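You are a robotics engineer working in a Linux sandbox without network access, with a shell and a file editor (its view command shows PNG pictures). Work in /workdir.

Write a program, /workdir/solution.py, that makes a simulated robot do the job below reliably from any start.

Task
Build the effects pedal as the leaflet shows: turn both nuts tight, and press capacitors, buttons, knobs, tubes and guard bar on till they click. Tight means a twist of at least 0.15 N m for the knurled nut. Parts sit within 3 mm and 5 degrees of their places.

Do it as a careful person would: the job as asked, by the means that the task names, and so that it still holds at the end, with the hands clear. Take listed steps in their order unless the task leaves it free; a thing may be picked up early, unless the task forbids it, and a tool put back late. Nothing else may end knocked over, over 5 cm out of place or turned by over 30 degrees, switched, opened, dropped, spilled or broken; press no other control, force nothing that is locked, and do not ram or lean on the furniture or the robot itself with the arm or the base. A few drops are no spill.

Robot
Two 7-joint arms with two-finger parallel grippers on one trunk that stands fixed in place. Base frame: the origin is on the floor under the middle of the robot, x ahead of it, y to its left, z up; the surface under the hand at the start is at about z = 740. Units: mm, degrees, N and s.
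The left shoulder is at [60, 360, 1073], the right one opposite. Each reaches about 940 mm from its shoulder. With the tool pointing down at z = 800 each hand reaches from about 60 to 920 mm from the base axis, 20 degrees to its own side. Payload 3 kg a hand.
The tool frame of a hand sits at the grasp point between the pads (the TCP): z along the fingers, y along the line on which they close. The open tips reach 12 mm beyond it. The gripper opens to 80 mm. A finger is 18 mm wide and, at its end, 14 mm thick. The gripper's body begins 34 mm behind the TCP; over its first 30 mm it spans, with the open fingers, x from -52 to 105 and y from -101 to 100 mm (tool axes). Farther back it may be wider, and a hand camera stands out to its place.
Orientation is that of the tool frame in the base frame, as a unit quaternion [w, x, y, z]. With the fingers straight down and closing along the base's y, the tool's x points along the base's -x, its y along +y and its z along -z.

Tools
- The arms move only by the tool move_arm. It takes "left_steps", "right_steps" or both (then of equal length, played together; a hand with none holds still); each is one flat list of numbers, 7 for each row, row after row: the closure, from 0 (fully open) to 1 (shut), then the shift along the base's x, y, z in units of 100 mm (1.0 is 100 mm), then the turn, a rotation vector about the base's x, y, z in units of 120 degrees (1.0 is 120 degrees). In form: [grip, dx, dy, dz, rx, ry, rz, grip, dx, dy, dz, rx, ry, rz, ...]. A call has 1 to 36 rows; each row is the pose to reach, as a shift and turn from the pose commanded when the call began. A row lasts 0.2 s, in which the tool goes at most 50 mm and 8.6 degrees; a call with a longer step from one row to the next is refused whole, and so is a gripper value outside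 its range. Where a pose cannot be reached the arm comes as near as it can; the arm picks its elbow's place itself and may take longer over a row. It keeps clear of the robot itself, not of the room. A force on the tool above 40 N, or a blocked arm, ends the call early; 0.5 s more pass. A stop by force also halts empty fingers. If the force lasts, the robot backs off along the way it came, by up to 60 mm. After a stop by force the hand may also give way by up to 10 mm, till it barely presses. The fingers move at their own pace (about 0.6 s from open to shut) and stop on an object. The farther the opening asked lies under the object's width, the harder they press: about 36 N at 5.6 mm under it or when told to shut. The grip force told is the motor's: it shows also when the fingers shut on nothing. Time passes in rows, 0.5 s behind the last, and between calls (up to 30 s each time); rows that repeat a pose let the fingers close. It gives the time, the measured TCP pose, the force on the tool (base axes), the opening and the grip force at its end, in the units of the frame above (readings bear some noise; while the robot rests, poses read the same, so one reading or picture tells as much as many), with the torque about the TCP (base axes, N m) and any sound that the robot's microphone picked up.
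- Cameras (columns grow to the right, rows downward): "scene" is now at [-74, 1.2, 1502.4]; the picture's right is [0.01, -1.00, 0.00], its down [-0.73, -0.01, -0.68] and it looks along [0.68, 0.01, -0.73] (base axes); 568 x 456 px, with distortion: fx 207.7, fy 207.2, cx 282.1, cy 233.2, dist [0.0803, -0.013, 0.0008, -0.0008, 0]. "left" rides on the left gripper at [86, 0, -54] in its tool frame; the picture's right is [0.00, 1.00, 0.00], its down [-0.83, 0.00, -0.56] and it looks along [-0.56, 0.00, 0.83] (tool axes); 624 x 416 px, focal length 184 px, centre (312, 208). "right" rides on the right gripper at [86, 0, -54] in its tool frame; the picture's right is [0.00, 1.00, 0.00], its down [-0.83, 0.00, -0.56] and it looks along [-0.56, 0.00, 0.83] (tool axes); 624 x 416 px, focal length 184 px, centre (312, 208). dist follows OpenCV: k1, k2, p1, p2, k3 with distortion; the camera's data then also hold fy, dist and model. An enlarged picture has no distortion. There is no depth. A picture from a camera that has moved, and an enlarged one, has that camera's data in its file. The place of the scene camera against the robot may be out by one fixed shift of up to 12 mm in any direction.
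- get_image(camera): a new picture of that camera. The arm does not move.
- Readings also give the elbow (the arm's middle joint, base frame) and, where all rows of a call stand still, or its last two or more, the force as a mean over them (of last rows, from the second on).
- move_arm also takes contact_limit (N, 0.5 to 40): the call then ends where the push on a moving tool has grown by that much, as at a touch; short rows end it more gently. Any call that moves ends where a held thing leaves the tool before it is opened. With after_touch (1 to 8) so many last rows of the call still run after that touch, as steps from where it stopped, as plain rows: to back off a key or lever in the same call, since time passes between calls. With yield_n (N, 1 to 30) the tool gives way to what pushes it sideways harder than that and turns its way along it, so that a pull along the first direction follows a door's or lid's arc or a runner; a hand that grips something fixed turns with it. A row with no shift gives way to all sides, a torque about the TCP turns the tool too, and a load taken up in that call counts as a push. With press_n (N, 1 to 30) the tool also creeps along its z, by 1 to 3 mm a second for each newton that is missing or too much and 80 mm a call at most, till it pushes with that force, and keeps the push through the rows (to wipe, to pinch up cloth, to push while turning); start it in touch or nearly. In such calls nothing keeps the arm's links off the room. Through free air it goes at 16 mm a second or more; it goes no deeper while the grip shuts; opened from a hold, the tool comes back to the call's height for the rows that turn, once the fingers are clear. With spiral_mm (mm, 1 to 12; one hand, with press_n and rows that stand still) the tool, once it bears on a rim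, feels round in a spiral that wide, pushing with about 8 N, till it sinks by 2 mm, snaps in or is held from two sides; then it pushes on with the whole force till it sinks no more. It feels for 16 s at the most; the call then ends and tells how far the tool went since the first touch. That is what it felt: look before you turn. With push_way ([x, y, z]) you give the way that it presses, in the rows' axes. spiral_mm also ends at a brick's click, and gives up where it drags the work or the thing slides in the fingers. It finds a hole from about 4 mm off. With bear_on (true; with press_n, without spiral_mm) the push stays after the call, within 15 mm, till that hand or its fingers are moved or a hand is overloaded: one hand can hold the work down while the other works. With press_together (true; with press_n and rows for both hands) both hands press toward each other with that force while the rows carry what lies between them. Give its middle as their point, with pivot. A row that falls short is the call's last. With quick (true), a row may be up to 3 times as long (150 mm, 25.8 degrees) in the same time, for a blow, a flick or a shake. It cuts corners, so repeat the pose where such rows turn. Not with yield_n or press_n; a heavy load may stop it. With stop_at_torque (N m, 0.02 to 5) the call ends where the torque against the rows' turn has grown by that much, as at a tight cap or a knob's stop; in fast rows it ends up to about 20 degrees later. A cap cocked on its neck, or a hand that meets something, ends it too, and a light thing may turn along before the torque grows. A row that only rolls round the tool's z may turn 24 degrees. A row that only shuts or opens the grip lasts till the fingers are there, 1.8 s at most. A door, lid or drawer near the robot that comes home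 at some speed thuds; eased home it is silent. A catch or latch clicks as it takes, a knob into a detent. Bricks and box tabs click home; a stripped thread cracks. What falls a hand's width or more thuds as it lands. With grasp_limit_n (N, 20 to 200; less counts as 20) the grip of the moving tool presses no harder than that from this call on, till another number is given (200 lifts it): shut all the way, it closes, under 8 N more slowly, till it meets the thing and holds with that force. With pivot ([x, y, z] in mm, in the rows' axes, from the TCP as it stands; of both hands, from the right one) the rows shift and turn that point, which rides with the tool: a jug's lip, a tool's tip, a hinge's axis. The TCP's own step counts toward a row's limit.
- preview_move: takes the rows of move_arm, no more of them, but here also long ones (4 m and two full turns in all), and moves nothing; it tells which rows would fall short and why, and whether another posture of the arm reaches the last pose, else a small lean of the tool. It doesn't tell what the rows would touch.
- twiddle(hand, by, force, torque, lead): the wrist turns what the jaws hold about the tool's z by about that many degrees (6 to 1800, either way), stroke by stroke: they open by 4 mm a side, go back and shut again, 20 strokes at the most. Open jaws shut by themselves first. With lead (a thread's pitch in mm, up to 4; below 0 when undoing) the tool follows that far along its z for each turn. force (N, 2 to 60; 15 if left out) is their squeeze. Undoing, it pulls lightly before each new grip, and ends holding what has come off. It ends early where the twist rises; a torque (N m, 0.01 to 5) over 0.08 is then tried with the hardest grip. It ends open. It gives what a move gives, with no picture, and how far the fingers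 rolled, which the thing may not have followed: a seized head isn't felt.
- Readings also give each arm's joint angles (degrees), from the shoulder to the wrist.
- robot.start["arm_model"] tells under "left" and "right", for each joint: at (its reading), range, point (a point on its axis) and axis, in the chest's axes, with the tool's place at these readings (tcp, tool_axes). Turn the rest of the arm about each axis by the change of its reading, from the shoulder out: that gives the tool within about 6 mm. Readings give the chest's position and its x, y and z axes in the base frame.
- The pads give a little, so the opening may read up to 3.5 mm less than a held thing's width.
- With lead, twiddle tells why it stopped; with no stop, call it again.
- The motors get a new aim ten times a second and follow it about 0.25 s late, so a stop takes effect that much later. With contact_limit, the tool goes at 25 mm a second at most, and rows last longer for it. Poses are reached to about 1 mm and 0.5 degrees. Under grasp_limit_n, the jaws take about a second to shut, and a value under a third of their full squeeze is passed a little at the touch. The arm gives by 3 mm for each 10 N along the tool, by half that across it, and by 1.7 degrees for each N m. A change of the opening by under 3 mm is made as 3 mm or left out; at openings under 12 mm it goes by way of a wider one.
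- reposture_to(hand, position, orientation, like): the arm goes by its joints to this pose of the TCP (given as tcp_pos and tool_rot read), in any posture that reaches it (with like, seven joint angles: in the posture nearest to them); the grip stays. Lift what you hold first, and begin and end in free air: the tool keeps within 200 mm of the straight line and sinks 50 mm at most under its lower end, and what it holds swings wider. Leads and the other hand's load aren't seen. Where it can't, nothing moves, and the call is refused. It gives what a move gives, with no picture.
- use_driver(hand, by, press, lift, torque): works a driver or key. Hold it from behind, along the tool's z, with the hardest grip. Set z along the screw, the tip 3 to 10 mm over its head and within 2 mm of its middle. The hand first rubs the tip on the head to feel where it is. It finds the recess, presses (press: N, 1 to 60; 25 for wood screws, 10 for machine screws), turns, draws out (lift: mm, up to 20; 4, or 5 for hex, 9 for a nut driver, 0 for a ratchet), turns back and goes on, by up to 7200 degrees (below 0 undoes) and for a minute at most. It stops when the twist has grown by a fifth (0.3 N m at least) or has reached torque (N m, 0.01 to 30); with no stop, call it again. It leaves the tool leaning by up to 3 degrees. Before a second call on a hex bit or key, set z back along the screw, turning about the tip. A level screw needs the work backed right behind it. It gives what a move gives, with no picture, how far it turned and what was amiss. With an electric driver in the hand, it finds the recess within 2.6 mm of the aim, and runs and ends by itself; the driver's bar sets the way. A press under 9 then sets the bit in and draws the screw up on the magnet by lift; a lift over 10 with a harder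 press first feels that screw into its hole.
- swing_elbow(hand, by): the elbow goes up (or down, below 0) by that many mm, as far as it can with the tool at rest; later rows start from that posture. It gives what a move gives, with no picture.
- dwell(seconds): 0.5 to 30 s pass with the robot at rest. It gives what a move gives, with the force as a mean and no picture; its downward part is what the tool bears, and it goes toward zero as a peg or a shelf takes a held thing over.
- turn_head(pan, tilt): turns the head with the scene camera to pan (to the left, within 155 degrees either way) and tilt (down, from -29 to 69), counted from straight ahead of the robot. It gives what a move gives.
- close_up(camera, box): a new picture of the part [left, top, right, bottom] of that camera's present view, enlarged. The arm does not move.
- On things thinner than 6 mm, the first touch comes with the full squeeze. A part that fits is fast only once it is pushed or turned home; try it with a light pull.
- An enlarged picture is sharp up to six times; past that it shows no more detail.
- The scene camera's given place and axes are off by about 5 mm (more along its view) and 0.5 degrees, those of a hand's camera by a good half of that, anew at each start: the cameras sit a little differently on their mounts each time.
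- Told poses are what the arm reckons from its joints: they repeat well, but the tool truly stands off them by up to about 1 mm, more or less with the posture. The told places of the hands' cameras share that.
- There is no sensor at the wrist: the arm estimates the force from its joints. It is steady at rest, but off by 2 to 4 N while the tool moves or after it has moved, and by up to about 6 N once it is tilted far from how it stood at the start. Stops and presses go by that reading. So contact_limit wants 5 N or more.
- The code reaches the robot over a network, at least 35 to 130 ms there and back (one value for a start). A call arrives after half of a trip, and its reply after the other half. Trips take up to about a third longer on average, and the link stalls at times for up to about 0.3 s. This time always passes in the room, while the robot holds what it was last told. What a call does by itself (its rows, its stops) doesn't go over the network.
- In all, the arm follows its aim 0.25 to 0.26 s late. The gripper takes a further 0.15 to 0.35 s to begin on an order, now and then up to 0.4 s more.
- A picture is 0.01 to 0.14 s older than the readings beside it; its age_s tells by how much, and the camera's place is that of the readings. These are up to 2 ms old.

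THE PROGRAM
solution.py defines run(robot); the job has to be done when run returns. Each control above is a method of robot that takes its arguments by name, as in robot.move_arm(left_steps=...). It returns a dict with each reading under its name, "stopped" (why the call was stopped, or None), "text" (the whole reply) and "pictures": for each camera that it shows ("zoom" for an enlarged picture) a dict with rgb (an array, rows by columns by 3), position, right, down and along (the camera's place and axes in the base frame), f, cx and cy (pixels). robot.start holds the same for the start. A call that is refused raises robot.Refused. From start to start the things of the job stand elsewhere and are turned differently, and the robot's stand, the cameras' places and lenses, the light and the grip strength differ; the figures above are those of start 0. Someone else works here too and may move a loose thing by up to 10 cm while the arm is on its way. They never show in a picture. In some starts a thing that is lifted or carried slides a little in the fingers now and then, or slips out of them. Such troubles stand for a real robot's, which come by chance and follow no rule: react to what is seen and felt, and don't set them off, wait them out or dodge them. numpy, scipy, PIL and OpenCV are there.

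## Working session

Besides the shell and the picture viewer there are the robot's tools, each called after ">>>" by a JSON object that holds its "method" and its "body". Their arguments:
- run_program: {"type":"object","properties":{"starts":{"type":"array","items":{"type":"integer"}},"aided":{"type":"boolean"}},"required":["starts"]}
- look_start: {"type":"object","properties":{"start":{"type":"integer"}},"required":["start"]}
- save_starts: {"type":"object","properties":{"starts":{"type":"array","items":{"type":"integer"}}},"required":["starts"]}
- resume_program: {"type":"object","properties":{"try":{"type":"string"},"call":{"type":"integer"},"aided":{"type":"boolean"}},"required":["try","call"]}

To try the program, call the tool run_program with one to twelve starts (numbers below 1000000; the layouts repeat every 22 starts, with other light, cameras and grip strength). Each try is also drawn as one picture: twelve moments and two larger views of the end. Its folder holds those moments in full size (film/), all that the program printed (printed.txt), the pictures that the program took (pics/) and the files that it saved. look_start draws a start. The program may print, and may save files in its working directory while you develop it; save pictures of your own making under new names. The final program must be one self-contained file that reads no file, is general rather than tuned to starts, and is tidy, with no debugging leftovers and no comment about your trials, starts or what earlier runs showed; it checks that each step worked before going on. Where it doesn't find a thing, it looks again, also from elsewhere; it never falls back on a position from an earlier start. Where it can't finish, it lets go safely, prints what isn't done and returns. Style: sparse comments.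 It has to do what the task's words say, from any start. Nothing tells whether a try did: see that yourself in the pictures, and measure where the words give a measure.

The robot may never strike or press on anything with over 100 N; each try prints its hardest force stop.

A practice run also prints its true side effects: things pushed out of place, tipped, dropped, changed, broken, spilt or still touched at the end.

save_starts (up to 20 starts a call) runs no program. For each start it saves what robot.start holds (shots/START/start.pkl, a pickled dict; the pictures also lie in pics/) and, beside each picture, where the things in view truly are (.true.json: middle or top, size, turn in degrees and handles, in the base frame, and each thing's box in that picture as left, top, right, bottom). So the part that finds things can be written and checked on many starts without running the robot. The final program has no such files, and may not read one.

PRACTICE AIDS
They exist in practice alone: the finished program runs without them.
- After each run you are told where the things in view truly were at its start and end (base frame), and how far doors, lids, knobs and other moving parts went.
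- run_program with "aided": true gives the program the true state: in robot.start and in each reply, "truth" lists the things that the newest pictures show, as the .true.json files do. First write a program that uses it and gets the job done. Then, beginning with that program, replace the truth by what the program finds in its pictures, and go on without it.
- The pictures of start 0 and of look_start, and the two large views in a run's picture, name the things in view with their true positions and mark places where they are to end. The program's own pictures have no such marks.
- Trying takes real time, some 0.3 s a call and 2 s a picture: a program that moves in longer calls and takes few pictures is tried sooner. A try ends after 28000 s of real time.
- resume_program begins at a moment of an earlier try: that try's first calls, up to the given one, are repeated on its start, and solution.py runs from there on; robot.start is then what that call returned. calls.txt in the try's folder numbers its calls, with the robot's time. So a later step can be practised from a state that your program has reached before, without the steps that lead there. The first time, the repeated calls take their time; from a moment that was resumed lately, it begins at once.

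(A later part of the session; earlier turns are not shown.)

```bash
cd /workdir; cat src/10_geometry.py src/20_edges.py src/05_dev.py
```

```text
from collections import Counter
from copy import copy
from functools import cache, cached_property

import cv2
import numpy as np
from scipy.spatial.transform import Rotation

X, Y, Z = np.eye(3)


def vec(*v):
    return np.array(v, float)


def norm(v):
    return float(np.linalg.norm(v))


def unit(v):
    return v / (np.linalg.norm(v, axis=-1, keepdims=True) + 1e-12)


def grid(*axes):
    return np.stack(np.meshgrid(*axes, indexing="ij"), -1).reshape(-1, len(axes)).astype(float)


def ramp(v, lo, hi):
    return np.clip((v - lo) / (hi - lo), 0, 1)


def spin(rotvec):
    return cv2.Rodrigues(np.radians(np.asarray(rotvec, float)))[0]


def turn(axis, degrees):
    return spin(unit(axis) * degrees)


def rotvec(R):
    return Rotation.from_matrix(R).as_rotvec(degrees=True)


def angle(a, b):
    return float(np.degrees(np.arccos(np.clip(unit(a) @ unit(b), -1, 1))))


def swing(a, b):
    """The smallest rotation that takes direction a to direction b."""
    axis = np.cross(a, b)
    if norm(axis) < 1e-9:
        axis = np.cross(a, X if abs(a[0]) < 0.9 * norm(a) else Y)
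    return turn(axis, angle(a, b))


def heading(degrees):
    return vec(np.cos(np.radians(degrees)), np.sin(np.radians(degrees)), 0)


def bearing(v):
    return float(np.degrees(np.arctan2(v[1], v[0])))


def wrap(degrees, period=360):
    return (degrees + period / 2) % period - period / 2


class Pose:
    def __init__(self, p=(0, 0, 0), R=None):
        self.p = np.array(p, float)
        self.R = np.eye(3) if R is None else np.array(R, float)

    def __matmul__(self, other):
        if isinstance(other, Pose):
            return Pose(self.p + self.R @ other.p, self.R @ other.R)
        return np.asarray(other, float) @ self.R.T + self.p

    @property
    def inv(self):
        return Pose(-self.R.T @ self.p, self.R.T)

    @property
    def axis(self):
        return self.R[:, 2]

    def shifted(self, d):
        return Pose(self.p + d, self.R)

    def nudged(self, d):
        return Pose(self.p + d[:3], spin(d[3:6]) @ self.R)

    def toward(self, other, share):
        return self.nudged(share * self.gap(other))

    def gap(self, other):
        return np.r_[other.p - self.p, rotvec(other.R @ self.R.T)]


class Box:
    def __init__(self, x, y, z):
        self.lo, self.hi = np.sort(np.array([x, y, z], float)).T

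    @cached_property
    def points(self):
        P = grid(*(np.linspace(a, b, int((b - a) / 12) + 2) for a, b in zip(self.lo, self.hi)))
        return P[self.distance(P) > -0.01]

    def span(self, eye, rays, inset):
        rays = np.where(abs(rays) < 1e-9, 1e-9, rays)
        a, b = (self.lo + inset - eye) / rays, (self.hi - inset - eye) / rays
        return np.minimum(a, b).max(-1), np.maximum(a, b).min(-1)

    def distance(self, P):
        d = np.maximum(self.lo - P, P - self.hi)
        return np.linalg.norm(np.maximum(d, 0), axis=-1) + np.minimum(d.max(-1), 0)


class Post:
    """An upright cylinder."""

    def __init__(self, r, z, at=(0, 0)):
        self.r, self.z, self.at = r, z, np.array(at, float)

    @cached_property
    def points(self):
        levels = np.linspace(*self.z, int((self.z[1] - self.z[0]) / 12) + 2)
        return vec(*[vec(*self.at, z) + self.r * heading(a) for z in levels for a in range(0, 360, 45)])

    def span(self, eye, rays, inset):
        e, d = eye[:2] - self.at, rays[..., :2]
        a, b = (d * d).sum(-1) + 1e-12, d @ e
        disc = b * b - a * (e @ e - (self.r - inset) ** 2)
        root = np.sqrt(np.maximum(disc, 0))
        dz = np.where(abs(rays[..., 2]) < 1e-9, 1e-9, rays[..., 2])
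        lo, hi = (self.z[0] + inset - eye[2]) / dz, (self.z[1] - inset - eye[2]) / dz
        near = np.maximum((-b - root) / a, np.minimum(lo, hi))
        far = np.minimum((-b + root) / a, np.maximum(lo, hi))
        return near, np.where(disc > 0, far, -np.inf)

    def distance(self, P):
        radial = np.linalg.norm(P[..., :2] - self.at, axis=-1) - self.r
        axial = np.maximum(self.z[0] - P[..., 2], P[..., 2] - self.z[1])
        outside = np.hypot(np.maximum(radial, 0), np.maximum(axial, 0))
        return outside + np.minimum(np.maximum(radial, axial), 0)


class Placed:
    def __init__(self, solid, pose):
        self.solid, self.pose = solid, pose

    @property
    def points(self):
        return self.pose @ self.solid.points

    def span(self, eye, rays, inset):
        return self.solid.span(self.pose.inv @ eye, rays @ self.pose.R, inset)

    def distance(self, P):
        return self.solid.distance(self.pose.inv @ P)


def hidden(P, eye, solids, inset):
    out = np.zeros(P.shape[:-1], bool)
    for solid in solids:
        near, far = solid.span(eye, P - eye, inset)
        out |= (near < far) & (near < 1) & (far > 0)
    return out


# ---------------------------------------------------------------- pictures and edge models

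# How the colour inside an edge differs from that outside it; ANY takes every contrast.
ANY, LIGHT, DARK = vec(0, 0, 0), unit(vec(1, 1, 1)), unit(vec(-1, -1, -1))
RED, GREEN, BLUE = unit(vec(2, -1, -1)), unit(vec(-1, 1.6, -0.6)), unit(vec(-1, 0, 1))
YELLOW, TEAL = unit(vec(1, 1, -2)), unit(vec(-2, 1, 1))


def like(tint, red, blue, width):
    return np.exp(-((tint[..., 0] - red) ** 2 + (tint[..., 1] - blue) ** 2) / width ** 2)


class Picture:
    def __init__(self, data, mount, tool, blinds):
        self.rgb = np.asarray(data["rgb"], np.float32)
        self.height, self.width = self.rgb.shape[:2]
        self.f, self.centre = float(data["f"]), vec(data["cx"], data["cy"]) - 0.5
        self.mount, self.tool, self.blinds = mount, tool, blinds
        self.soft = cv2.GaussianBlur(self.rgb, (0, 0), 0.8)

    @property
    def camera(self):
        return self.tool @ self.mount.pose

    def project(self, P):
        v = self.camera.inv @ P
        return self.centre + self.f * v[..., :2] / np.maximum(v[..., 2:], 1.0)

    def shows(self, P, border=3):
        uv, eye = self.project(P), self.camera.p
        ok = (uv > border).all(-1) & (uv < vec(self.width, self.height) - 1 - border).all(-1)
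        for pose, solids in self.blinds:
            ok &= ~hidden(pose.inv @ P, pose.inv @ eye, solids, -0.7)
        return ok

    def sample(self, uv, image=None):
        image = self.soft if image is None else image
        flat = np.asarray(uv, np.float32).reshape(-1, 2)
        grid = np.concatenate([flat, np.zeros((-len(flat) % 256 + 256, 2), np.float32)]).reshape(-1, 256, 2)
        out = cv2.remap(image, grid, None, cv2.INTER_LINEAR, borderMode=cv2.BORDER_REPLICATE)
        return out.reshape(-1, *image.shape[2:])[:len(flat)].reshape(uv.shape[:-1] + image.shape[2:])

    def colour(self, P):
        return self.sample(self.project(P))

    def light(self, P):
        return np.log(self.colour(P).mean(-1) + 4)

    @cached_property
    def tints(self):
        """Red and blue against green, and brightness against the surroundings, as logarithms."""
        logs = np.log(self.soft + 4)
        grey = cv2.resize(self.soft.mean(2), None, fx=0.25, fy=0.25, interpolation=cv2.INTER_AREA)
        around = cv2.resize(cv2.medianBlur(grey.astype(np.uint8), 31), (self.width, self.height))
        return np.dstack([logs[..., 0] - logs[..., 1], logs[..., 2] - logs[..., 1],
                          np.log((self.soft.mean(2) + 4) / (around + np.float32(4)))])

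    def tint(self, P):
        return self.sample(self.project(P), self.tints) - self.mount.cast

    @cached_property
    def greyness(self):
        """An image that is bright where this one is a neutral grey, in the light as in the shade."""
        grey = like(self.tints - self.mount.cast, 0.13, -0.125, 0.12).astype(np.float32)
        return np.dstack([200 + 100 * cv2.medianBlur(grey, 5)] * 3)

    def scale(self, p):
        """Pixels for each mm at p."""
        return self.f / max((self.camera.inv @ p)[2], 20.0)


class Mount:
    """Where a camera sits on its hand, and the tint in which it shows the mat."""

    def __init__(self, pose):
        self.pose, self.cast = pose, np.zeros(3)


def edge(P, along, outward, tone):
    return np.stack(np.broadcast_arrays(P, along, outward, tone), 1)


def moved(edges, pose):
    return np.concatenate([(pose @ edges[:, 0])[:, None], edges[:, 1:3] @ pose.R.T, edges[:, 3:]], 1)


def line(a, b, outward, tone, step=2.5):
    a, b = np.asarray(a, float), np.asarray(b, float)
    n = max(2, int(norm(b - a) / step))
    return edge(a + np.outer((np.arange(n) + 0.5) / n, b - a), unit(b - a), outward, tone)


def rim(r, z, tone, at=(0, 0), n=24):
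    t = (np.arange(n) + 0.5) * 2 * np.pi / n
    out = np.stack([np.cos(t), np.sin(t), 0 * t], 1)
    return edge(vec(*at, z) + r * out, np.cross(Z, out), out, tone)


def arc(r, z, eye, outward, tone):
    """The part of a rim that faces the eye."""
    e = rim(r, z, tone, n=32)
    e = e[e[:, 2] @ unit(eye * vec(1, 1, 0)) > 0.25]
    e[:, 2] = outward
    return e


def frame(x, y, z, tone, step=2.5, skip=1.0):
    sides = [line((v, y[0] + skip, z), (v, y[1] - skip, z), s * X, tone, step) for v, s in zip(x, (-1, 1))]
    sides += [line((x[0] + skip, v, z), (x[1] - skip, v, z), s * Y, tone, step) for v, s in zip(y, (-1, 1))]
    return np.concatenate(sides)


def limbs(post, eye, tone, step=1.5):
    """The two straight edges of a cylinder's silhouette."""
    d = eye[:2] - post.at
    if norm(d) < 1.2 * post.r:
        return np.zeros((0, 4, 3))
    half = np.degrees(np.arccos(post.r / norm(d)))
    sides = [heading(bearing(d) + s * half) for s in (-1, 1)]
    return np.concatenate([line(vec(*post.at, post.z[0]) + post.r * n, vec(*post.at, post.z[1]) + post.r * n,
                                n, tone, step) for n in sides])


def post_outline(post, eye, tone, n=32):
    parts = [limbs(post, eye, tone)]
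    for z, sign in zip(post.z, (-1, 1)):
        e = rim(post.r, z, tone, post.at, n)
        e = e[(((eye - e[:, 0]) * e[:, 2]).sum(1) > 0) != (sign * (eye[2] - z) > 0)]
        e[:, 2] += sign * Z
        parts.append(e)
    return np.concatenate(parts)


def box_outline(box, eye, tone, step=2.5, inner=None):
    parts, ends = [], (box.lo, box.hi)
    for k in range(3):
        i, j = (k + 1) % 3, (k + 2) % 3
        for si in (0, 1):
            for sj in (0, 1):
                a, b, out = box.lo.copy(), box.hi.copy(), np.zeros(3)
                a[i] = b[i] = ends[si][i]
                a[j] = b[j] = ends[sj][j]
                a[k], b[k], out[i], out[j] = a[k] + 1, b[k] - 1, 2 * si - 1, 2 * sj - 1
                facing = int(out[i] * (eye[i] - a[i]) > 0) + int(out[j] * (eye[j] - a[j]) > 0)
                if facing == 1 or (facing == 2 and inner is not None):
                    parts.append(line(a, b, out, tone if facing == 1 else inner, step))
    return np.concatenate(parts)


class Model:
    """A part: solids that take up room, and the edges that it shows to an eye. Those of chrome show in its greyness."""

    def __init__(self, solids, edges, glass=False, chrome=False):
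        self.solids, self.edges, self.chrome = solids, edges, chrome
        self.opaque = [] if glass else solids

    @cached_property
    def untoned(self):
        """The same shape, for backgrounds of any colour."""
        return Model(self.opaque, lambda eye: [e * vec(1, 1, 1, 0)[:, None] for e in self.edges(eye)])


class Trace:
    """The visible edges of a model at a pose in one picture."""

    def __init__(self, picture, model, pose):
        eye = pose.inv @ picture.camera.p
        e = np.concatenate(model.edges(eye))
        e = e[~hidden(e[:, 0], eye, model.opaque, 0.35)]
        self.expected = len(e)
        e = e[picture.shows(pose @ e[:, 0])]
        self.picture, self.P, self.tone = picture, e[:, 0], e[:, 3]
        self.image = picture.greyness if model.chrome else picture.soft
        self.uv = picture.project(pose @ self.P)
        self.along = unit(picture.project(pose @ (self.P + 0.1 * e[:, 1])) - self.uv)
        normal = self.along[:, ::-1] * vec(1, -1)
        outward = picture.project(pose @ (self.P + 0.1 * e[:, 2])) - self.uv
        self.normal = normal * np.where((normal * outward).sum(1) < 0, -1, 1)[:, None]

    def contrast(self, reach):
        """The wanted contrast, and the plain one, at each pixel along each edge's normal."""
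        s = np.arange(-reach - 3, reach + 4)
        uv = self.uv[:, None] + s[:, None] * self.normal[:, None]
        v = sum(self.picture.sample(uv + k * self.along[:, None], self.image) for k in (-1.5, 0, 1.5)) / 3
        step = v[:, 2:-4] - v[:, 4:-2]
        ratio = step / ((v[:, :-6] + v[:, 6:]) / 2 + 14)
        free = ~self.tone.any(1)
        wanted = np.where(free[:, None], np.linalg.norm(ratio, axis=2), (ratio * self.tone[:, None]).sum(2))
        return wanted, np.linalg.norm(step, axis=2)

    def match(self, reach, least=0.04):
        wanted, plain = self.contrast(reach + 2)
        s, rows = np.arange(-reach - 2, reach + 3), np.arange(len(wanted))
        merit = np.sqrt(np.maximum(wanted, 0)) * np.exp(-0.35 * (s / reach) ** 2)
        peak = (wanted[:, 2:-2] >= wanted[:, 1:-3]) & (wanted[:, 2:-2] >= wanted[:, 3:-1])
        k = 2 + np.argmax(merit[:, 2:-2] * peak, 1)
        self.weight = np.clip(wanted[rows, k] / least - 1, 0, 1) * peak[rows, k - 2]
        k = k + np.argmax([plain[rows, k + d] for d in (-1, 0, 1)], 0) - 1
        a, b, c = (plain[rows, k + d] for d in (-1, 0, 1))
        offset = s[k] + np.clip(0.5 * (a - c) / np.minimum(a - 2 * b + c, -1e-6), -0.7, 0.7)
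        self.found = self.uv + offset[:, None] * self.normal
        return self

    def misses(self, pose):
        return ((self.picture.project(pose @ self.P) - self.found) * self.normal).sum(1)


def solve(misses, weight, spread, start, width):
    """Robust least squares; spread is how far each unknown may stray from zero."""
    x = np.array(start, float)
    r = misses(x)
    J = np.stack([(misses(x + 0.01 * d) - r) / 0.01 for d in np.eye(len(x))], 1)
    step, prior = np.zeros(len(x)), 1 / np.asarray(spread, float) ** 2
    for k in range(8):
        w = weight / (1 + ((r + J @ step) / (width * max(1, 3 - k / 2))) ** 2) ** 2 / 4
        step = -np.linalg.solve(J.T @ (J * w[:, None]) + np.diag(prior), J.T @ (w * r) + prior * x)
    return x + step


class Fit:
    """A model's pose, drawn onto the edges in some pictures. Quality is the share of edges found.
    A held model's pose is in the tool's frame, and turns about the pads."""

    def __init__(self, model, pose, pictures, spread, reaches=(3, 1.5, 0.8, 0.5), held=False):
        def nudged(x):
            return Pose().nudged(x) @ pose if held else pose.nudged(x)

        def placed(x, picture):
            return picture.tool @ nudged(x) if held else nudged(x)

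        def misses(x):
            return np.concatenate([t.misses(placed(x, t.picture)) for t in traces])

        x, self.quality, self.seen = np.zeros(6), 0.0, 0.0
        for reach in reaches:
            traces = [Trace(p, model, placed(x, p)) for p in pictures]
            expected = max(t.expected for t in traces)
            traces = [t for t in traces if len(t.P) > 3]
            if not traces:
                break
            pixels = [max(2, round(reach * t.picture.scale(placed(x, t.picture).p))) for t in traces]
            weight = np.concatenate([t.match(n).weight for t, n in zip(traces, pixels)])
            x = solve(misses, weight, spread, x, max(1.0, np.mean(pixels) / 3))
            slack = np.concatenate([[max(1.5, 0.3 * n / reach)] * len(t.P) for t, n in zip(traces, pixels)])
            self.quality = float(np.mean(weight / (1 + (misses(x) / slack) ** 4)))
            self.seen = len(weight) / expected
        self.pose = nudged(x)


def level_shifts(radius, step):
    steps = step * np.arange(-int(radius / step), int(radius / step) + 1)
    shifts = grid(steps, steps, [0])
    return shifts[np.linalg.norm(shifts, axis=1) <= radius + 0.1]


def sweep(model, poses, pictures, shifts, step):
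    """The poses, each under the shift at which its edges show most clearly; the clearest first."""
    found = []
    for pose in poses:
        total, count, least = np.zeros(len(shifts)), 0, 1
        for picture in pictures:
            trace = Trace(picture, model, pose)
            stride = 1 + trace.expected // 120
            keep = slice(None, None, stride)
            P, tone = pose @ trace.P[keep], trace.tone[keep]
            count, least = count + len(P), max(least, 0.6 * trace.expected / stride)
            if len(P):
                uv = picture.project(P + shifts[:, None])
                across = max(1.2, 0.7 * step * picture.scale(pose.p)) * trace.normal[keep]
                inside, outside = picture.sample(uv - across, trace.image), picture.sample(uv + across, trace.image)
                ratio = (inside - outside) / ((inside + outside) / 2 + 14)
                wanted = np.where(tone.any(1), (ratio * tone).sum(2), 0.7 * np.linalg.norm(ratio, axis=2))
                total += np.tanh(np.maximum(wanted, -0.03) / 0.25).sum(1)
        found.append((total.max() / max(count, least), pose.shifted(shifts[total.argmax()])))
    return [pose for _, pose in sorted(found, key=lambda f: -f[0])]
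import time, pickle, numpy as np
DEV = dict(log=None, n=0, pics=[], tag='', t0=time.time(), truth=None, t=0)
def log(*a):
    if DEV['log'] is None: DEV['log'] = open('log.txt', 'w') if DEV.get('live') else __import__('sys').stdout
    with np.printoptions(precision=1, suppress=True, linewidth=200):
        print(*[round(float(x), 2) if isinstance(x, (float, np.floating)) else x for x in a], file=DEV['log'], flush=True)
def note_call(tool, args, r):
    DEV['n'] += 1
    if r.get('truth'): DEV['truth'] = r['truth']
    DEV['t'] = r.get('t', DEV['t'])
    if tool == 'close_up': return
    h = args.get('hand') or ('left' if 'left_steps' in args else 'right')
    extra = [l[:170] for l in r['text'].split('\n') if not l.startswith(('left_', 'right_', 'chest', 'head', 't:', 'stops so far')) and 'joints allow' not in l]
    opt = {k: v for k, v in args.items() if not k.endswith('steps') and k not in ('hand', 'position', 'orientation', 'like')}
    log(f"  .{DEV['n']} {tool[:4]} {h[0]}", r.get(h + '_tcp_pos'), 'F', r.get(h + '_contact_force'), 'w', r.get(h + '_width'), 'j', [int(v) for v in r.get(h + '_joint angles', [])], opt or '', *extra)
def note_picture(p, arm):
    p.id = len(DEV['pics'])
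    DEV['pics'].append(dict(n=DEV['n'], tag=DEV['tag'], hand=arm.name, tool=(p.tool.p, p.tool.R), cam=(p.mount.pose.p, p.mount.pose.R), cast=p.mount.cast,
        arms=[((a.pose.p, a.pose.R), a.width) for a in arm.rig.arms], truth=DEV['truth'],
        loads=[a.load and (a.load.kind.name, a.in_hand.p.copy(), a.in_hand.R.copy()) for a in arm.rig.arms],
        things=[(t.kind.name, t.pose.p, t.pose.R, t.fixed) for t in DEV['job'].bench.things if t.kind.edges], level=DEV['job'].bench.level))
    DEV['tag'] = ''
    pickle.dump(DEV['pics'], open('index.pkl', 'wb'))
def true_of(name, near):
    ts = [t for t in DEV['truth'] or [] if name.split()[-1] in t['name'] and (name.split()[0] in t['name'])]
    if not ts: return ''
    t = min(ts, key=lambda t: np.linalg.norm(np.array(t['centre']) - near))
    return f"TRUE d {(np.array(t['centre']) - near).round(1)} tilt {t['tilt']} yaw {t['yaw']}"
def dump_bench(job):
    b = job.bench
    pickle.dump(dict(middle=b.middle, mat=(b.mat.p, b.mat.R), half=b.half, bare=np.packbits(b.bare), things=[(t.kind.name, t.pose.p, t.pose.R, t.kind.solids[0].__dict__ if t.kind.name == 'holder' else None) for t in b.things]), open('bench.pkl', 'wb'))
```

```bash
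cd /workdir; cat src/30_arms.py src/35_parts.py
```

```text
# ---------------------------------------------------------------- the arms

DOWN = np.diag([-1.0, 1.0, -1.0])
TIP, PAD, FINGER = 12.1, 8.75, 14.1
EYE = vec(85.7, 0, -53.8)


class Trouble(Exception):
    """Something went otherwise than planned."""


class Lost(Trouble):
    """Things are no longer where they were seen."""


class Stuck(Exception):
    """The job can't be finished."""


def downward(yaw):
    return turn(Z, yaw) @ DOWN


def hand_solids(width):
    steps = ((0, FINGER, -6.4, TIP), (8, 20, -15, -6.4), (9, 26, -34, -15))
    fingers = [Box((-PAD, PAD), (s * (width / 2 + a), s * (width / 2 + b)), (lo, hi))
               for s in (-1, 1) for a, b, lo, hi in steps]
    return fingers + [Box((-12, 12), (-101, 101), (-50, -34)), Box((-20, 20), (-101, 101), (-110, -50))]


def wrist_solids():
    return [Box((-52, 0), (-18, 18), (-90, -42)), Box((70, 106), (-13, 13), (-88, -44)), Post(48, (-135, -110)),
            Post(88, (-260, -135))]


@cache
def finger_points(width):
    levels = ((TIP, 4.5, 0, FINGER), (10.8, 7.4, 0, FINGER), (7.5, PAD, 0, FINGER), (3, PAD, 0, FINGER),
              (-2, PAD, 0, FINGER), (-7, PAD, 0, 15), (-14, 10, 12, 20), (-22, 11, 10, 26), (-29, 11, 10, 26))
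    return vec(*[(u * x, s * (width / 2 + y), z) for z, x, a, b in levels for s in (-1, 1)
                 for u in (-1, -0.35, 0.35, 1) for y in np.linspace(a, b, 4)])


def body_points():
    levels = ((11, -34, 88), (14, -46, 100), (16, -56, 101), (18, -66, 101), (20, -78, 101), (22, -89, 101), (23, -100, 101))
    P = [(s * x, y, z) for x, z, end in levels for s in (-1, 1) for y in np.linspace(-end, end, 19)]
    P += [(0, y, -34) for y in np.linspace(-88, 88, 19)] + [(0, s * end, z) for _, z, end in levels for s in (-1, 1)]
    P += list(grid((-28, -40, -52), (-18, -6, 6, 18), (-42, -58, -74, -90)))
    P += [(x, y, z) for x, z in ((88, -44), (79, -51), (70, -58), (97, -58), (84, -66), (106, -72), (60, -72), (48, -77), (36, -82))
          for y in (-13, 0, 13)]
    P += [r * heading(a) + z * Z for r, z in ((48, -110), (88, -135), (60, -200)) for a in range(0, 360, 15)]
    return vec(*P)


BODY = body_points()


class Arm:
    def __init__(self, rig, name):
        self.rig, self.robot, self.name = rig, rig.robot, name
        self.side = 1 if name == "left" else -1
        start = self.robot.start
        chest = Pose(start["chest position"], np.array(start["chest axes"]).T)
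        self.shoulder = chest @ start["arm_model"][name]["point"][0]
        self.lens = start["pictures"][name]
        axes = Rotation.from_matrix(vec(*(self.lens[key] for key in ("right", "down", "along"))).T)
        self.mount = Mount(self.pose.inv @ Pose(self.lens["position"], axes.as_matrix()))
        self.opening, self.squeeze, self.parked = 80.0, 200, False
        self.load = self.grasp = self.in_hand = self.origin = None
        self.failures = []

    def reading(self, key):
        return self.rig.state[f"{self.name}_{key}"]

    @property
    def pose(self):
        w, x, y, z = self.reading("tool_rot")
        return Pose(self.reading("tcp_pos"), Rotation.from_quat([x, y, z, w]).as_matrix())

    @property
    def width(self):
        return float(self.reading("width"))

    @property
    def force(self):
        return np.array(self.reading("contact_force"), float)

    @property
    def wound(self):
        """How far the last joint is from the middle of its range, counted like a yaw."""
        return self.side * (self.reading("joint angles")[6] + 45)

    def azimuth(self, p):
        return bearing(p - self.shoulder)

    def wrist(self, pose):
        """The tool's lean, its yaw, and how far that yaw is from the middle of the last joint's range."""
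        tilt, azimuth = swing(-Z, pose.axis), self.azimuth(pose.p - 207 * pose.axis)
        lean, bias = rotvec(tilt), 0.2 * self.wound
        middle = azimuth - 45 * self.side - 0.9 * lean @ heading(azimuth)
        off = wrap(bearing(-(tilt.T @ pose.R)[:, 0]) - middle - bias) + bias
        return lean, middle + off, off

    def slack(self, pose):
        """How much further the arm could stretch, in mm."""
        d = pose.p - 207 * pose.axis - self.shoulder
        along = d @ pose.axis
        return 719 - np.hypot(along, norm(d - along * pose.axis) - 88)

    def strain(self, pose):
        """How awkward the pose is for the arm; infinite if it is out of reach."""
        if pose.axis[2] > -0.5 or not 4 < (slack := self.slack(pose)) < 500:
            return np.inf
        twist, across = abs(self.wrist(pose)[2]), -self.side * pose.p[1]
        if twist > 142 or across > 320:
            return np.inf
        return float(3 * ramp(slack, 35, 0) + 3 * ramp(slack, 450, 500) + twist / 150 + 3 * ramp(twist, 110, 142)
                     + 6 * ramp(across, 60, 320) + 3 * (1 + pose.axis[2]))

    def dread(self, pose):
        """A cost for each time that the arm has failed at much the same pose."""
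        return 5 * sum(norm(gap[:3]) < 15 and norm(gap[3:]) < 14 for gap in map(pose.gap, self.failures))

    def between(self, a, b, shares):
        (lean0, yaw0, _), (lean1, yaw1, _) = self.wrist(a), self.wrist(b)
        return [Pose(a.p + s * (b.p - a.p), spin(lean0 + s * (lean1 - lean0)) @ downward(yaw0 + s * (yaw1 - yaw0)))
                for s in shares]

    def leg(self, a, b, step):
        (lean0, yaw0, _), (lean1, yaw1, _) = self.wrist(a), self.wrist(b)
        n = max(norm(b.p - a.p) / step, (norm(lean1 - lean0) + 1.1 * abs(yaw1 - yaw0)) / 8)
        pace = np.ones(int(np.ceil(n + 1e-6)))
        if n > 2 and step > 10:
            pace = np.r_[0.5, pace[1:], 0.5]
        return self.between(a, b, np.cumsum(pace) / pace.sum())

    def rows(self, poses):
        start = self.pose
        return [float(v) for pose in poses for v in (1 - self.opening / 80, *(start.gap(pose) / np.repeat([100, 120], 3)))]

    def play(self, poses, **options):
        self.parked = False
        reply = self.rig.call("move_arm", **{self.name + "_steps": self.rows(poses)}, **options)
        for arm in self.rig.arms:
            if arm.load and (arm.width < 0.7 * arm.grasp.least or arm is self and "left the tool" in reply["text"]):
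                name, arm.load = arm.load.kind.name, None
                raise Lost(f"the {name} slipped out of the {arm.name} hand")
        return reply

    def path(self, goals, step):
        stops = [self.pose, *goals]
        return [pose for a, b in zip(stops, goals) for pose in self.leg(a, b, step)]

    def move(self, *goals, step=45, **options):
        """Goes through the goals; tells whether it got to the last one unstopped."""
        path = self.path(goals, step)
        while path:
            n = 1
            while n < min(35, len(path)) and norm(self.pose.gap(path[n])[3:]) < 160:
                n += 1
            rows, path = path[:n], path[n:]
            reply = self.play(rows + rows[-1:], **options)
            miss = self.pose.gap(rows[-1])
            if reply["stopped"] or norm(miss[:3]) > 4 or norm(miss[3:]) > 1.5:
                return False
        return True

    def approach(self, goal, way=-Z, stages=(5, 2, 0)):
        """Nears a goal along one way in stages, each of which works off what the joints' friction has left."""
        for short in stages:
            self.move(goal.shifted(-short * way), step=20)

    @property
    def twisted(self):
        return abs(self.reading("joint angles")[2]) > 70

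    def untwist(self):
        """Brings the elbow back up over the line from the shoulder to the hand."""
        like = [-self.side * self.azimuth(self.pose.p), 5, 0, 130, 0, 50, 0]
        try:
            self.rig.call("reposture_to", hand=self.name, position=list(self.reading("tcp_pos")),
                          orientation=list(self.reading("tool_rot")), like=like)
        except Trouble as refusal:
            log('refused', refusal)  #DEV
            self.rig.call("swing_elbow", hand=self.name, by=150)

    def roll(self, p, off):
        """Turns the tool, upright at a point, to a place in the last joint's range; gives how far it turned."""
        _, yaw, before = self.wrist(self.pose)
        self.move(Pose(p, downward(yaw - before + off)))
        return self.wrist(self.pose)[2] - before

    def grip(self, opening, squeeze=200):
        self.opening = float(np.clip(opening, 0, 80))
        options = {"grasp_limit_n": squeeze} if squeeze != self.squeeze else {}
        self.squeeze = squeeze
        self.play([self.pose] * 3, **options)
        return self.width

    def look(self, points, margin=0.0):
        """An enlarged picture that takes in the points."""
        height, width = self.lens["rgb"].shape[:2]
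        v = (self.pose @ self.mount.pose).inv @ np.reshape(points, (-1, 3))
        depth = np.maximum(v[:, 2:], 30)
        uv = vec(self.lens["cx"], self.lens["cy"]) + self.lens["f"] * v[:, :2] / depth
        pad = self.lens["f"] * margin / depth * np.linalg.norm(v, axis=1, keepdims=True) / depth
        lo, hi, full = (uv - pad).min(0), (uv + pad).max(0), vec(width, height)
        size = full * np.clip(((hi - lo) / full).max(), 1 / 6, 1)
        corner = np.clip((lo + hi - size) / 2, 0, full - size)
        reply = self.rig.call("close_up", camera=self.name, box=[int(round(v)) for v in (*corner, *(corner + size))])
        blinds = [(arm.pose, hand_solids(arm.width)) for arm in self.rig.arms]
        picture = Picture(reply["pictures"]["zoom"], self.mount, self.pose, blinds)
        note_picture(picture, self)  #DEV
        return picture


class Rig:
    def __init__(self, robot):
        self.robot, self.state, self.heard = robot, dict(robot.start), ""
        self.arms = self.left, self.right = Arm(self, "left"), Arm(self, "right")

    def other(self, arm):
        return self.right if arm is self.left else self.left

    def call(self, tool, **arguments):
        try:
            reply = getattr(self.robot, tool)(**arguments)
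        except self.robot.Refused as refusal:
            raise Trouble(f"{tool} was refused: {refusal}") from refusal
        self.state.update(reply)
        self.heard += reply["text"]
        note_call(tool, arguments, reply)  #DEV
        return reply


# ---------------------------------------------------------------- the parts
# Pedal frame: x from the switches toward the tubes, z up from the underside of the base.

SIDES = (-1, 1)
SWITCHES = [(-36, 52 * s) for s in SIDES]


def wooden(tint):
    return like(tint, 0.32, -0.45, 0.2)


def metallic(tint):
    return np.maximum(like(tint, 0.12, -0.09, 0.1), ramp(abs(tint[..., 2]), 0.2, 0.4) * like(tint, 0.1, -0.08, 0.22))


class Kind(Model):
    """A sort of part. The cue rates tints for it and is high at its spots, over a patch of the given radius.
    Rests are the attitudes in which it can lie, each with the height of its origin. Other things can lie on its deck."""

    def __init__(self, name, solids, edges, cue, spots, patch, size, rests, glass=False, deck=None):
        super().__init__(solids, edges, glass)
        self.name, self.cue, self.spots, self.patch = name, cue, vec(*spots), patch
        self.size, self.rests, self.big, self.deck = size, rests, size > 50, deck
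        self.points, self.round = np.concatenate([solid.points for solid in solids]), False

    def distance(self, P):
        return np.min([solid.distance(P) for solid in self.solids], 0)


def yawed(height, step, span=360, R=np.eye(3)):
    return [(turn(Z, yaw) @ R, height) for yaw in np.arange(0, span, step)]


def round_kind(name, r, half, edges, cue, spots, patch, solids=None):
    rests = [(np.eye(3), half)] + yawed(r, 12, 360 if solids else 180, turn(Y, 90))
    kind = Kind(name, solids or [Post(r, (-half, half))], edges, cue, spots, patch, np.hypot(r, half), rests, bool(solids))
    kind.round, kind.radius, kind.half = True, r, half
    return kind


def plain_kind(name, r, half, bevel, tone, cue):
    post = Post(r - 0.1, (bevel - half, half - bevel))
    spots = [0.8 * r * heading(a) + s * half * Z for a in range(0, 360, 60) for s in (-0.7, 0, 0.5)]
    kind = round_kind(name, r, half, lambda eye: [post_outline(post, eye, tone)], cue, spots, r - 1.5)
    kind.opaque = []
    return kind


def base_kind():
    slabs = [Box((-62, 62), (-80, 80), (0, 5)), Box((-59, 59), (-77, 77), (0, 12))]
    bodies = [Box((x - 9.8, x + 9.8), (y - 9.7, y + 9.7), (12, 45)) for x, y in SWITCHES]
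    stems = [Post(r, z, at) for at in SWITCHES for r, z in ((6, (45, 59)), (4, (59, 68)))]
    bracket = [Box((-52.5, -15.5), (20.7 * s, 23.5 * s), (12, 18.5)) for s in SIDES]
    bracket += [Box((-34 + 15.7 * t, -34 + 18.5 * t), (10.1 * s, 23.5 * s), (12, 18.5)) for s in SIDES for t in SIDES]
    standoffs = [Post(4, (12, 17), (x, 62.5 * s)) for x in (4, 48) for s in SIDES]
    pins = [Post(2, (17, 26), (4, 62.5 * s)) for s in SIDES]

    def edges(eye):
        return ([frame((-62, 62), (-80, 80), 4.8, LIGHT, 4)] + [box_outline(b, eye, BLUE) for b in bodies]
                + [box_outline(b, eye, DARK) for b in bracket] + [limbs(p, eye, ANY) for p in stems]
                + [post_outline(p, eye, YELLOW, 12) for p in standoffs])

    return Kind("base", slabs + bodies + stems + bracket + standoffs + pins, edges,
                lambda t: np.maximum(like(t, 0.12, -0.09, 0.12), ramp(t[..., 2], 0.2, 0.4)),
                grid((-8, 8), (-30, 0, 30), [12]), 65, 120, yawed(0, 5), deck=slabs[1])


def board_kind():
    plate = Box((-28, 28), (-68, 68), (0, 2))
    sockets = [Post(11, (2, 22), (14, 24 * s)) for s in SIDES]
    pots, bushes, shafts = ([Post(r, z, (-19, y)) for y in (-44, 0, 44)]
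                            for r, z in ((8, (2, 14)), (4.4, (14, 31)), (3, (31, 42.5))))
    rings = [Post(9.6, (2, 7), (14, 53 * s)) for s in SIDES]

    def edges(eye):
        return ([box_outline(plate, eye, GREEN)] + [post_outline(p, eye, ANY) for p in sockets + pots]
                + [post_outline(p, eye, ANY, 12) for p in shafts] + [limbs(p, eye, YELLOW) for p in bushes]
                + [rim(7.1, 22, DARK, p.at) for p in sockets] + [post_outline(p, eye, -GREEN) for p in rings]
                + [rim(2.7, 2, -GREEN, (-22, 62.5 * s), 12) for s in SIDES])

    return Kind("circuit board", [plate] + sockets + pots + bushes + shafts + rings, edges,
                lambda t: ramp(-t[..., 1], 0.1, 0.22) * ramp(-t[..., 0], -0.08, 0.04),
                grid([-3], (-60, -22, 0, 22, 60), [2]), 55, 80, yawed(4, 6), deck=plate)


def cover_kind():
    shell = Box((-62, 62), (-80, 80), (0, 41.5))
    bushes = [Post(7, (41.5, 46.5), (40, 58 * s)) for s in SIDES]
    holes = [rim(6.8, 41.5, -RED, at) for at in SWITCHES] + [rim(5.4, 41.5, -RED, (7, y), 16) for y in (-44, 0, 44)]
    holes += [rim(12.4, 41.5, -RED, (40, 24 * s), 36) for s in SIDES]
    holes += [rim(r, 46.5, tone, p.at, n) for p in bushes for r, tone, n in ((7, -RED, 20), (3.5, DARK, 12))]
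    return Kind("cover", [shell] + bushes, lambda eye: [box_outline(shell, eye, RED, 4)] + holes,
                lambda t: ramp(t[..., 0], 0.55, 0.8), grid((-20, 20), (-70, -20, 20, 70), [41.5]), 70, 110, yawed(0, 5),
                deck=shell)


def stand_kind():
    posts = [Post(10.75, (0, 10.5), (0, 58 * s)) for s in SIDES]
    spots = [vec(*p.at, 10.5) + 8 * heading(a) for p in posts for a in range(0, 360, 60)]
    return Kind("stand", posts, lambda eye: [post_outline(p, eye, YELLOW) for p in posts], wooden, spots, 9, 70,
                yawed(0, 4, 180))


def bar_kind():
    half = vec((0, 46, 19), (0, 54.5, 15.5), (0, 58, 7), (0, 58, -29))
    corners = np.vstack([half[::-1] * vec(1, -1, 1), half])
    rods = [Placed(Post(2.8, (0, norm(b - a))), Pose(a, swing(Z, b - a))) for a, b in zip(corners, corners[1:])]
    collars, tips = ([Post(r, z, (0, 58 * s)) for s in SIDES] for r, z in ((5, (-32, -29)), (2.5, (-39, -32))))
    solids = [Placed(Post(4, (-52, 52)), Pose(19 * Z, turn(X, 90)))] + [Post(4, (-40, 19), post.at) for post in collars]

    def edges(eye):
        return ([moved(limbs(rod.solid, rod.pose.inv @ eye, LIGHT), rod.pose) for rod in rods]
                + [post_outline(post, eye, LIGHT, 16) for post in collars + tips])

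    spots = np.vstack([grid([0], range(-40, 41, 10), [19]), grid([0], (-58, 58), range(-30, 11, 10))])
    kind = Kind("guard bar", solids, edges, metallic, spots, 22, 74, yawed(4.5, 6, 360, turn(Y, 90)))
    kind.opaque, kind.chrome = rods + collars + tips, True
    return kind


def leaflet_kind():
    up = turn(Y, 28) @ Z
    edges = [line(-211 * Y, 211 * Y, -up, -YELLOW, 8)]
    edges += [line(211 * s * Y, 211 * s * Y + 250 * up, s * Y, LIGHT, 8) for s in SIDES]
    board = Placed(Box((-2, 60), (-213, 213), (-3, 320)), Pose(R=turn(Y, 28)))
    return Kind("leaflet", [board], lambda eye: edges, None, [], 0, 400, yawed(0, 4, 49, turn(Z, -24)), True)


def transformer_kind():
    core, tape = Box((-14.75, 14.75), (-19.8, 19.8), (-11.7, 11.6)), Box((-15.1, 15.1), (-20, 20), (-12.1, 12.1))
    corners = vec((-15.1, -12.1), (15.1, -12.1), (15.1, 12.1), (-15.1, 12.1))
    band = [line((a[0], 8.76 * s, a[1]), (b[0], 8.76 * s, b[1]), s * Y, YELLOW, 2)
            for a, b in zip(corners, np.roll(corners, 1, 0)) for s in SIDES]

    def edges(eye):
        dark, yellow = box_outline(core, eye, DARK, 2), box_outline(tape, eye, YELLOW, 2)
        return [dark[abs(dark[:, 0, 1]) > 9.5], yellow[abs(yellow[:, 0, 1]) < 8]] + band

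    kind = Kind("transformer", [Box((-15, 15), (-20, 20), (-12, 12))], edges, lambda t: ramp(-t[..., 1], 0.6, 0.9),
                grid((-8, 0, 8), (-4, 4), (-6, 6)), 9, 28,
                yawed(12, 9, 180) + yawed(15, 9, 180, turn(Y, 90)) + yawed(20, 9, 180, turn(X, 90)))
    kind.opaque = [core]
    return kind


def nut_kind():
    def edges(eye):
        face = 5 if eye[2] > 0 else -5
        side = post_outline(Post(11.6, (-5, 5)), eye, ANY, 16)
        return [rim(11.6, face, ANY, n=32), rim(6.86, face, ANY), side[side[:, 0, 2] != face]]

    def cue(t):
        return np.maximum(like(t, 0.12, -0.09, 0.1), ramp(t[..., 2], 0.2, 0.4) * like(t, 0.12, -0.09, 0.2))

    kind = round_kind("nut", 12, 5, edges, cue, [9.3 * heading(a) + 5 * Z for a in range(0, 360, 45)], 11)
    kind.opaque = []
    return kind


def tube_kind():
    def edges(eye):
        discs = [arc(8.85, 12.8 * end + 0.6 * s, eye, s * Z, LIGHT) for end in SIDES for s in SIDES]
        return discs + [limbs(Post(10.6, (-15, 17)), eye, ANY, 2.5), limbs(Post(6.9, (-9, 10)), eye, DARK, 2.5),
                        limbs(Post(6.4, (-23, -19.6)), eye, DARK, 1), arc(6.4, -22.4, eye, -Z, DARK),
                        arc(10.3, 17.8, eye, -Z, ANY), arc(8, 25.4, eye, Z, ANY)]

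    solids = [Post(6.5, (-27, -17)), Post(10.3, (-17, 19)), Post(7, (19, 31))]
    return round_kind("tube", 10.3, 27, edges, lambda t: ramp(-t[..., 2], 0, 0.25) * like(t, 0.12, -0.1, 0.25),
                      grid([0], [0], (-7, -2, 3, 8)), 9, solids)


def pad_model(width):
    edges = []
    for s in SIDES:
        def y(v):
            return s * (width / 2 + v)

        edges += [line((PAD, y(9.32), -5), (PAD, y(9.32), 6), s * Y, DARK, 0.7),
                  line((-7, y(8.55), -6.4), (6, y(8.55), -6.4), s * Y, DARK, 0.8),
                  line((7.1, y(1), 9.85), (7.1, y(8), 9.85), Z, DARK, 0.7),
                  line((-PAD, y(1), -6.45), (-PAD, y(7), -6.45), -X, DARK, 0.7)]
    return Model([], lambda eye: edges)


BASE, BOARD, COVER, STAND, BAR = base_kind(), board_kind(), cover_kind(), stand_kind(), bar_kind()
LEAFLET, TRANSFORMER, NUT, TUBE = leaflet_kind(), transformer_kind(), nut_kind(), tube_kind()
CAPACITOR = plain_kind("capacitor", 7, 10, 0.1, BLUE, lambda t: ramp(t[..., 1] - t[..., 0], 0.2, 0.45))
BUTTON = plain_kind("button", 11.5, 7.5, 0.25, DARK, lambda t: ramp(-t[..., 2], 0.2, 0.45) * like(t, 0.12, -0.1, 0.3))
CREAM_KNOB = plain_kind("cream knob", 9.5, 8.5, 0.5, ANY, lambda t: like(t, 0.17, -0.26, 0.13) * ramp(t[..., 2], -0.4, 0))
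YELLOW_KNOB = plain_kind("yellow knob", 9.5, 8.5, 0.5, YELLOW, lambda t: ramp(-t[..., 1], 0.6, 0.9))
TEAL_KNOB = plain_kind("teal knob", 9.5, 8.5, 0.5, TEAL, lambda t: ramp(-t[..., 0], 0.1, 0.3) * like(t, t[..., 0], -0.1, 0.3))
```

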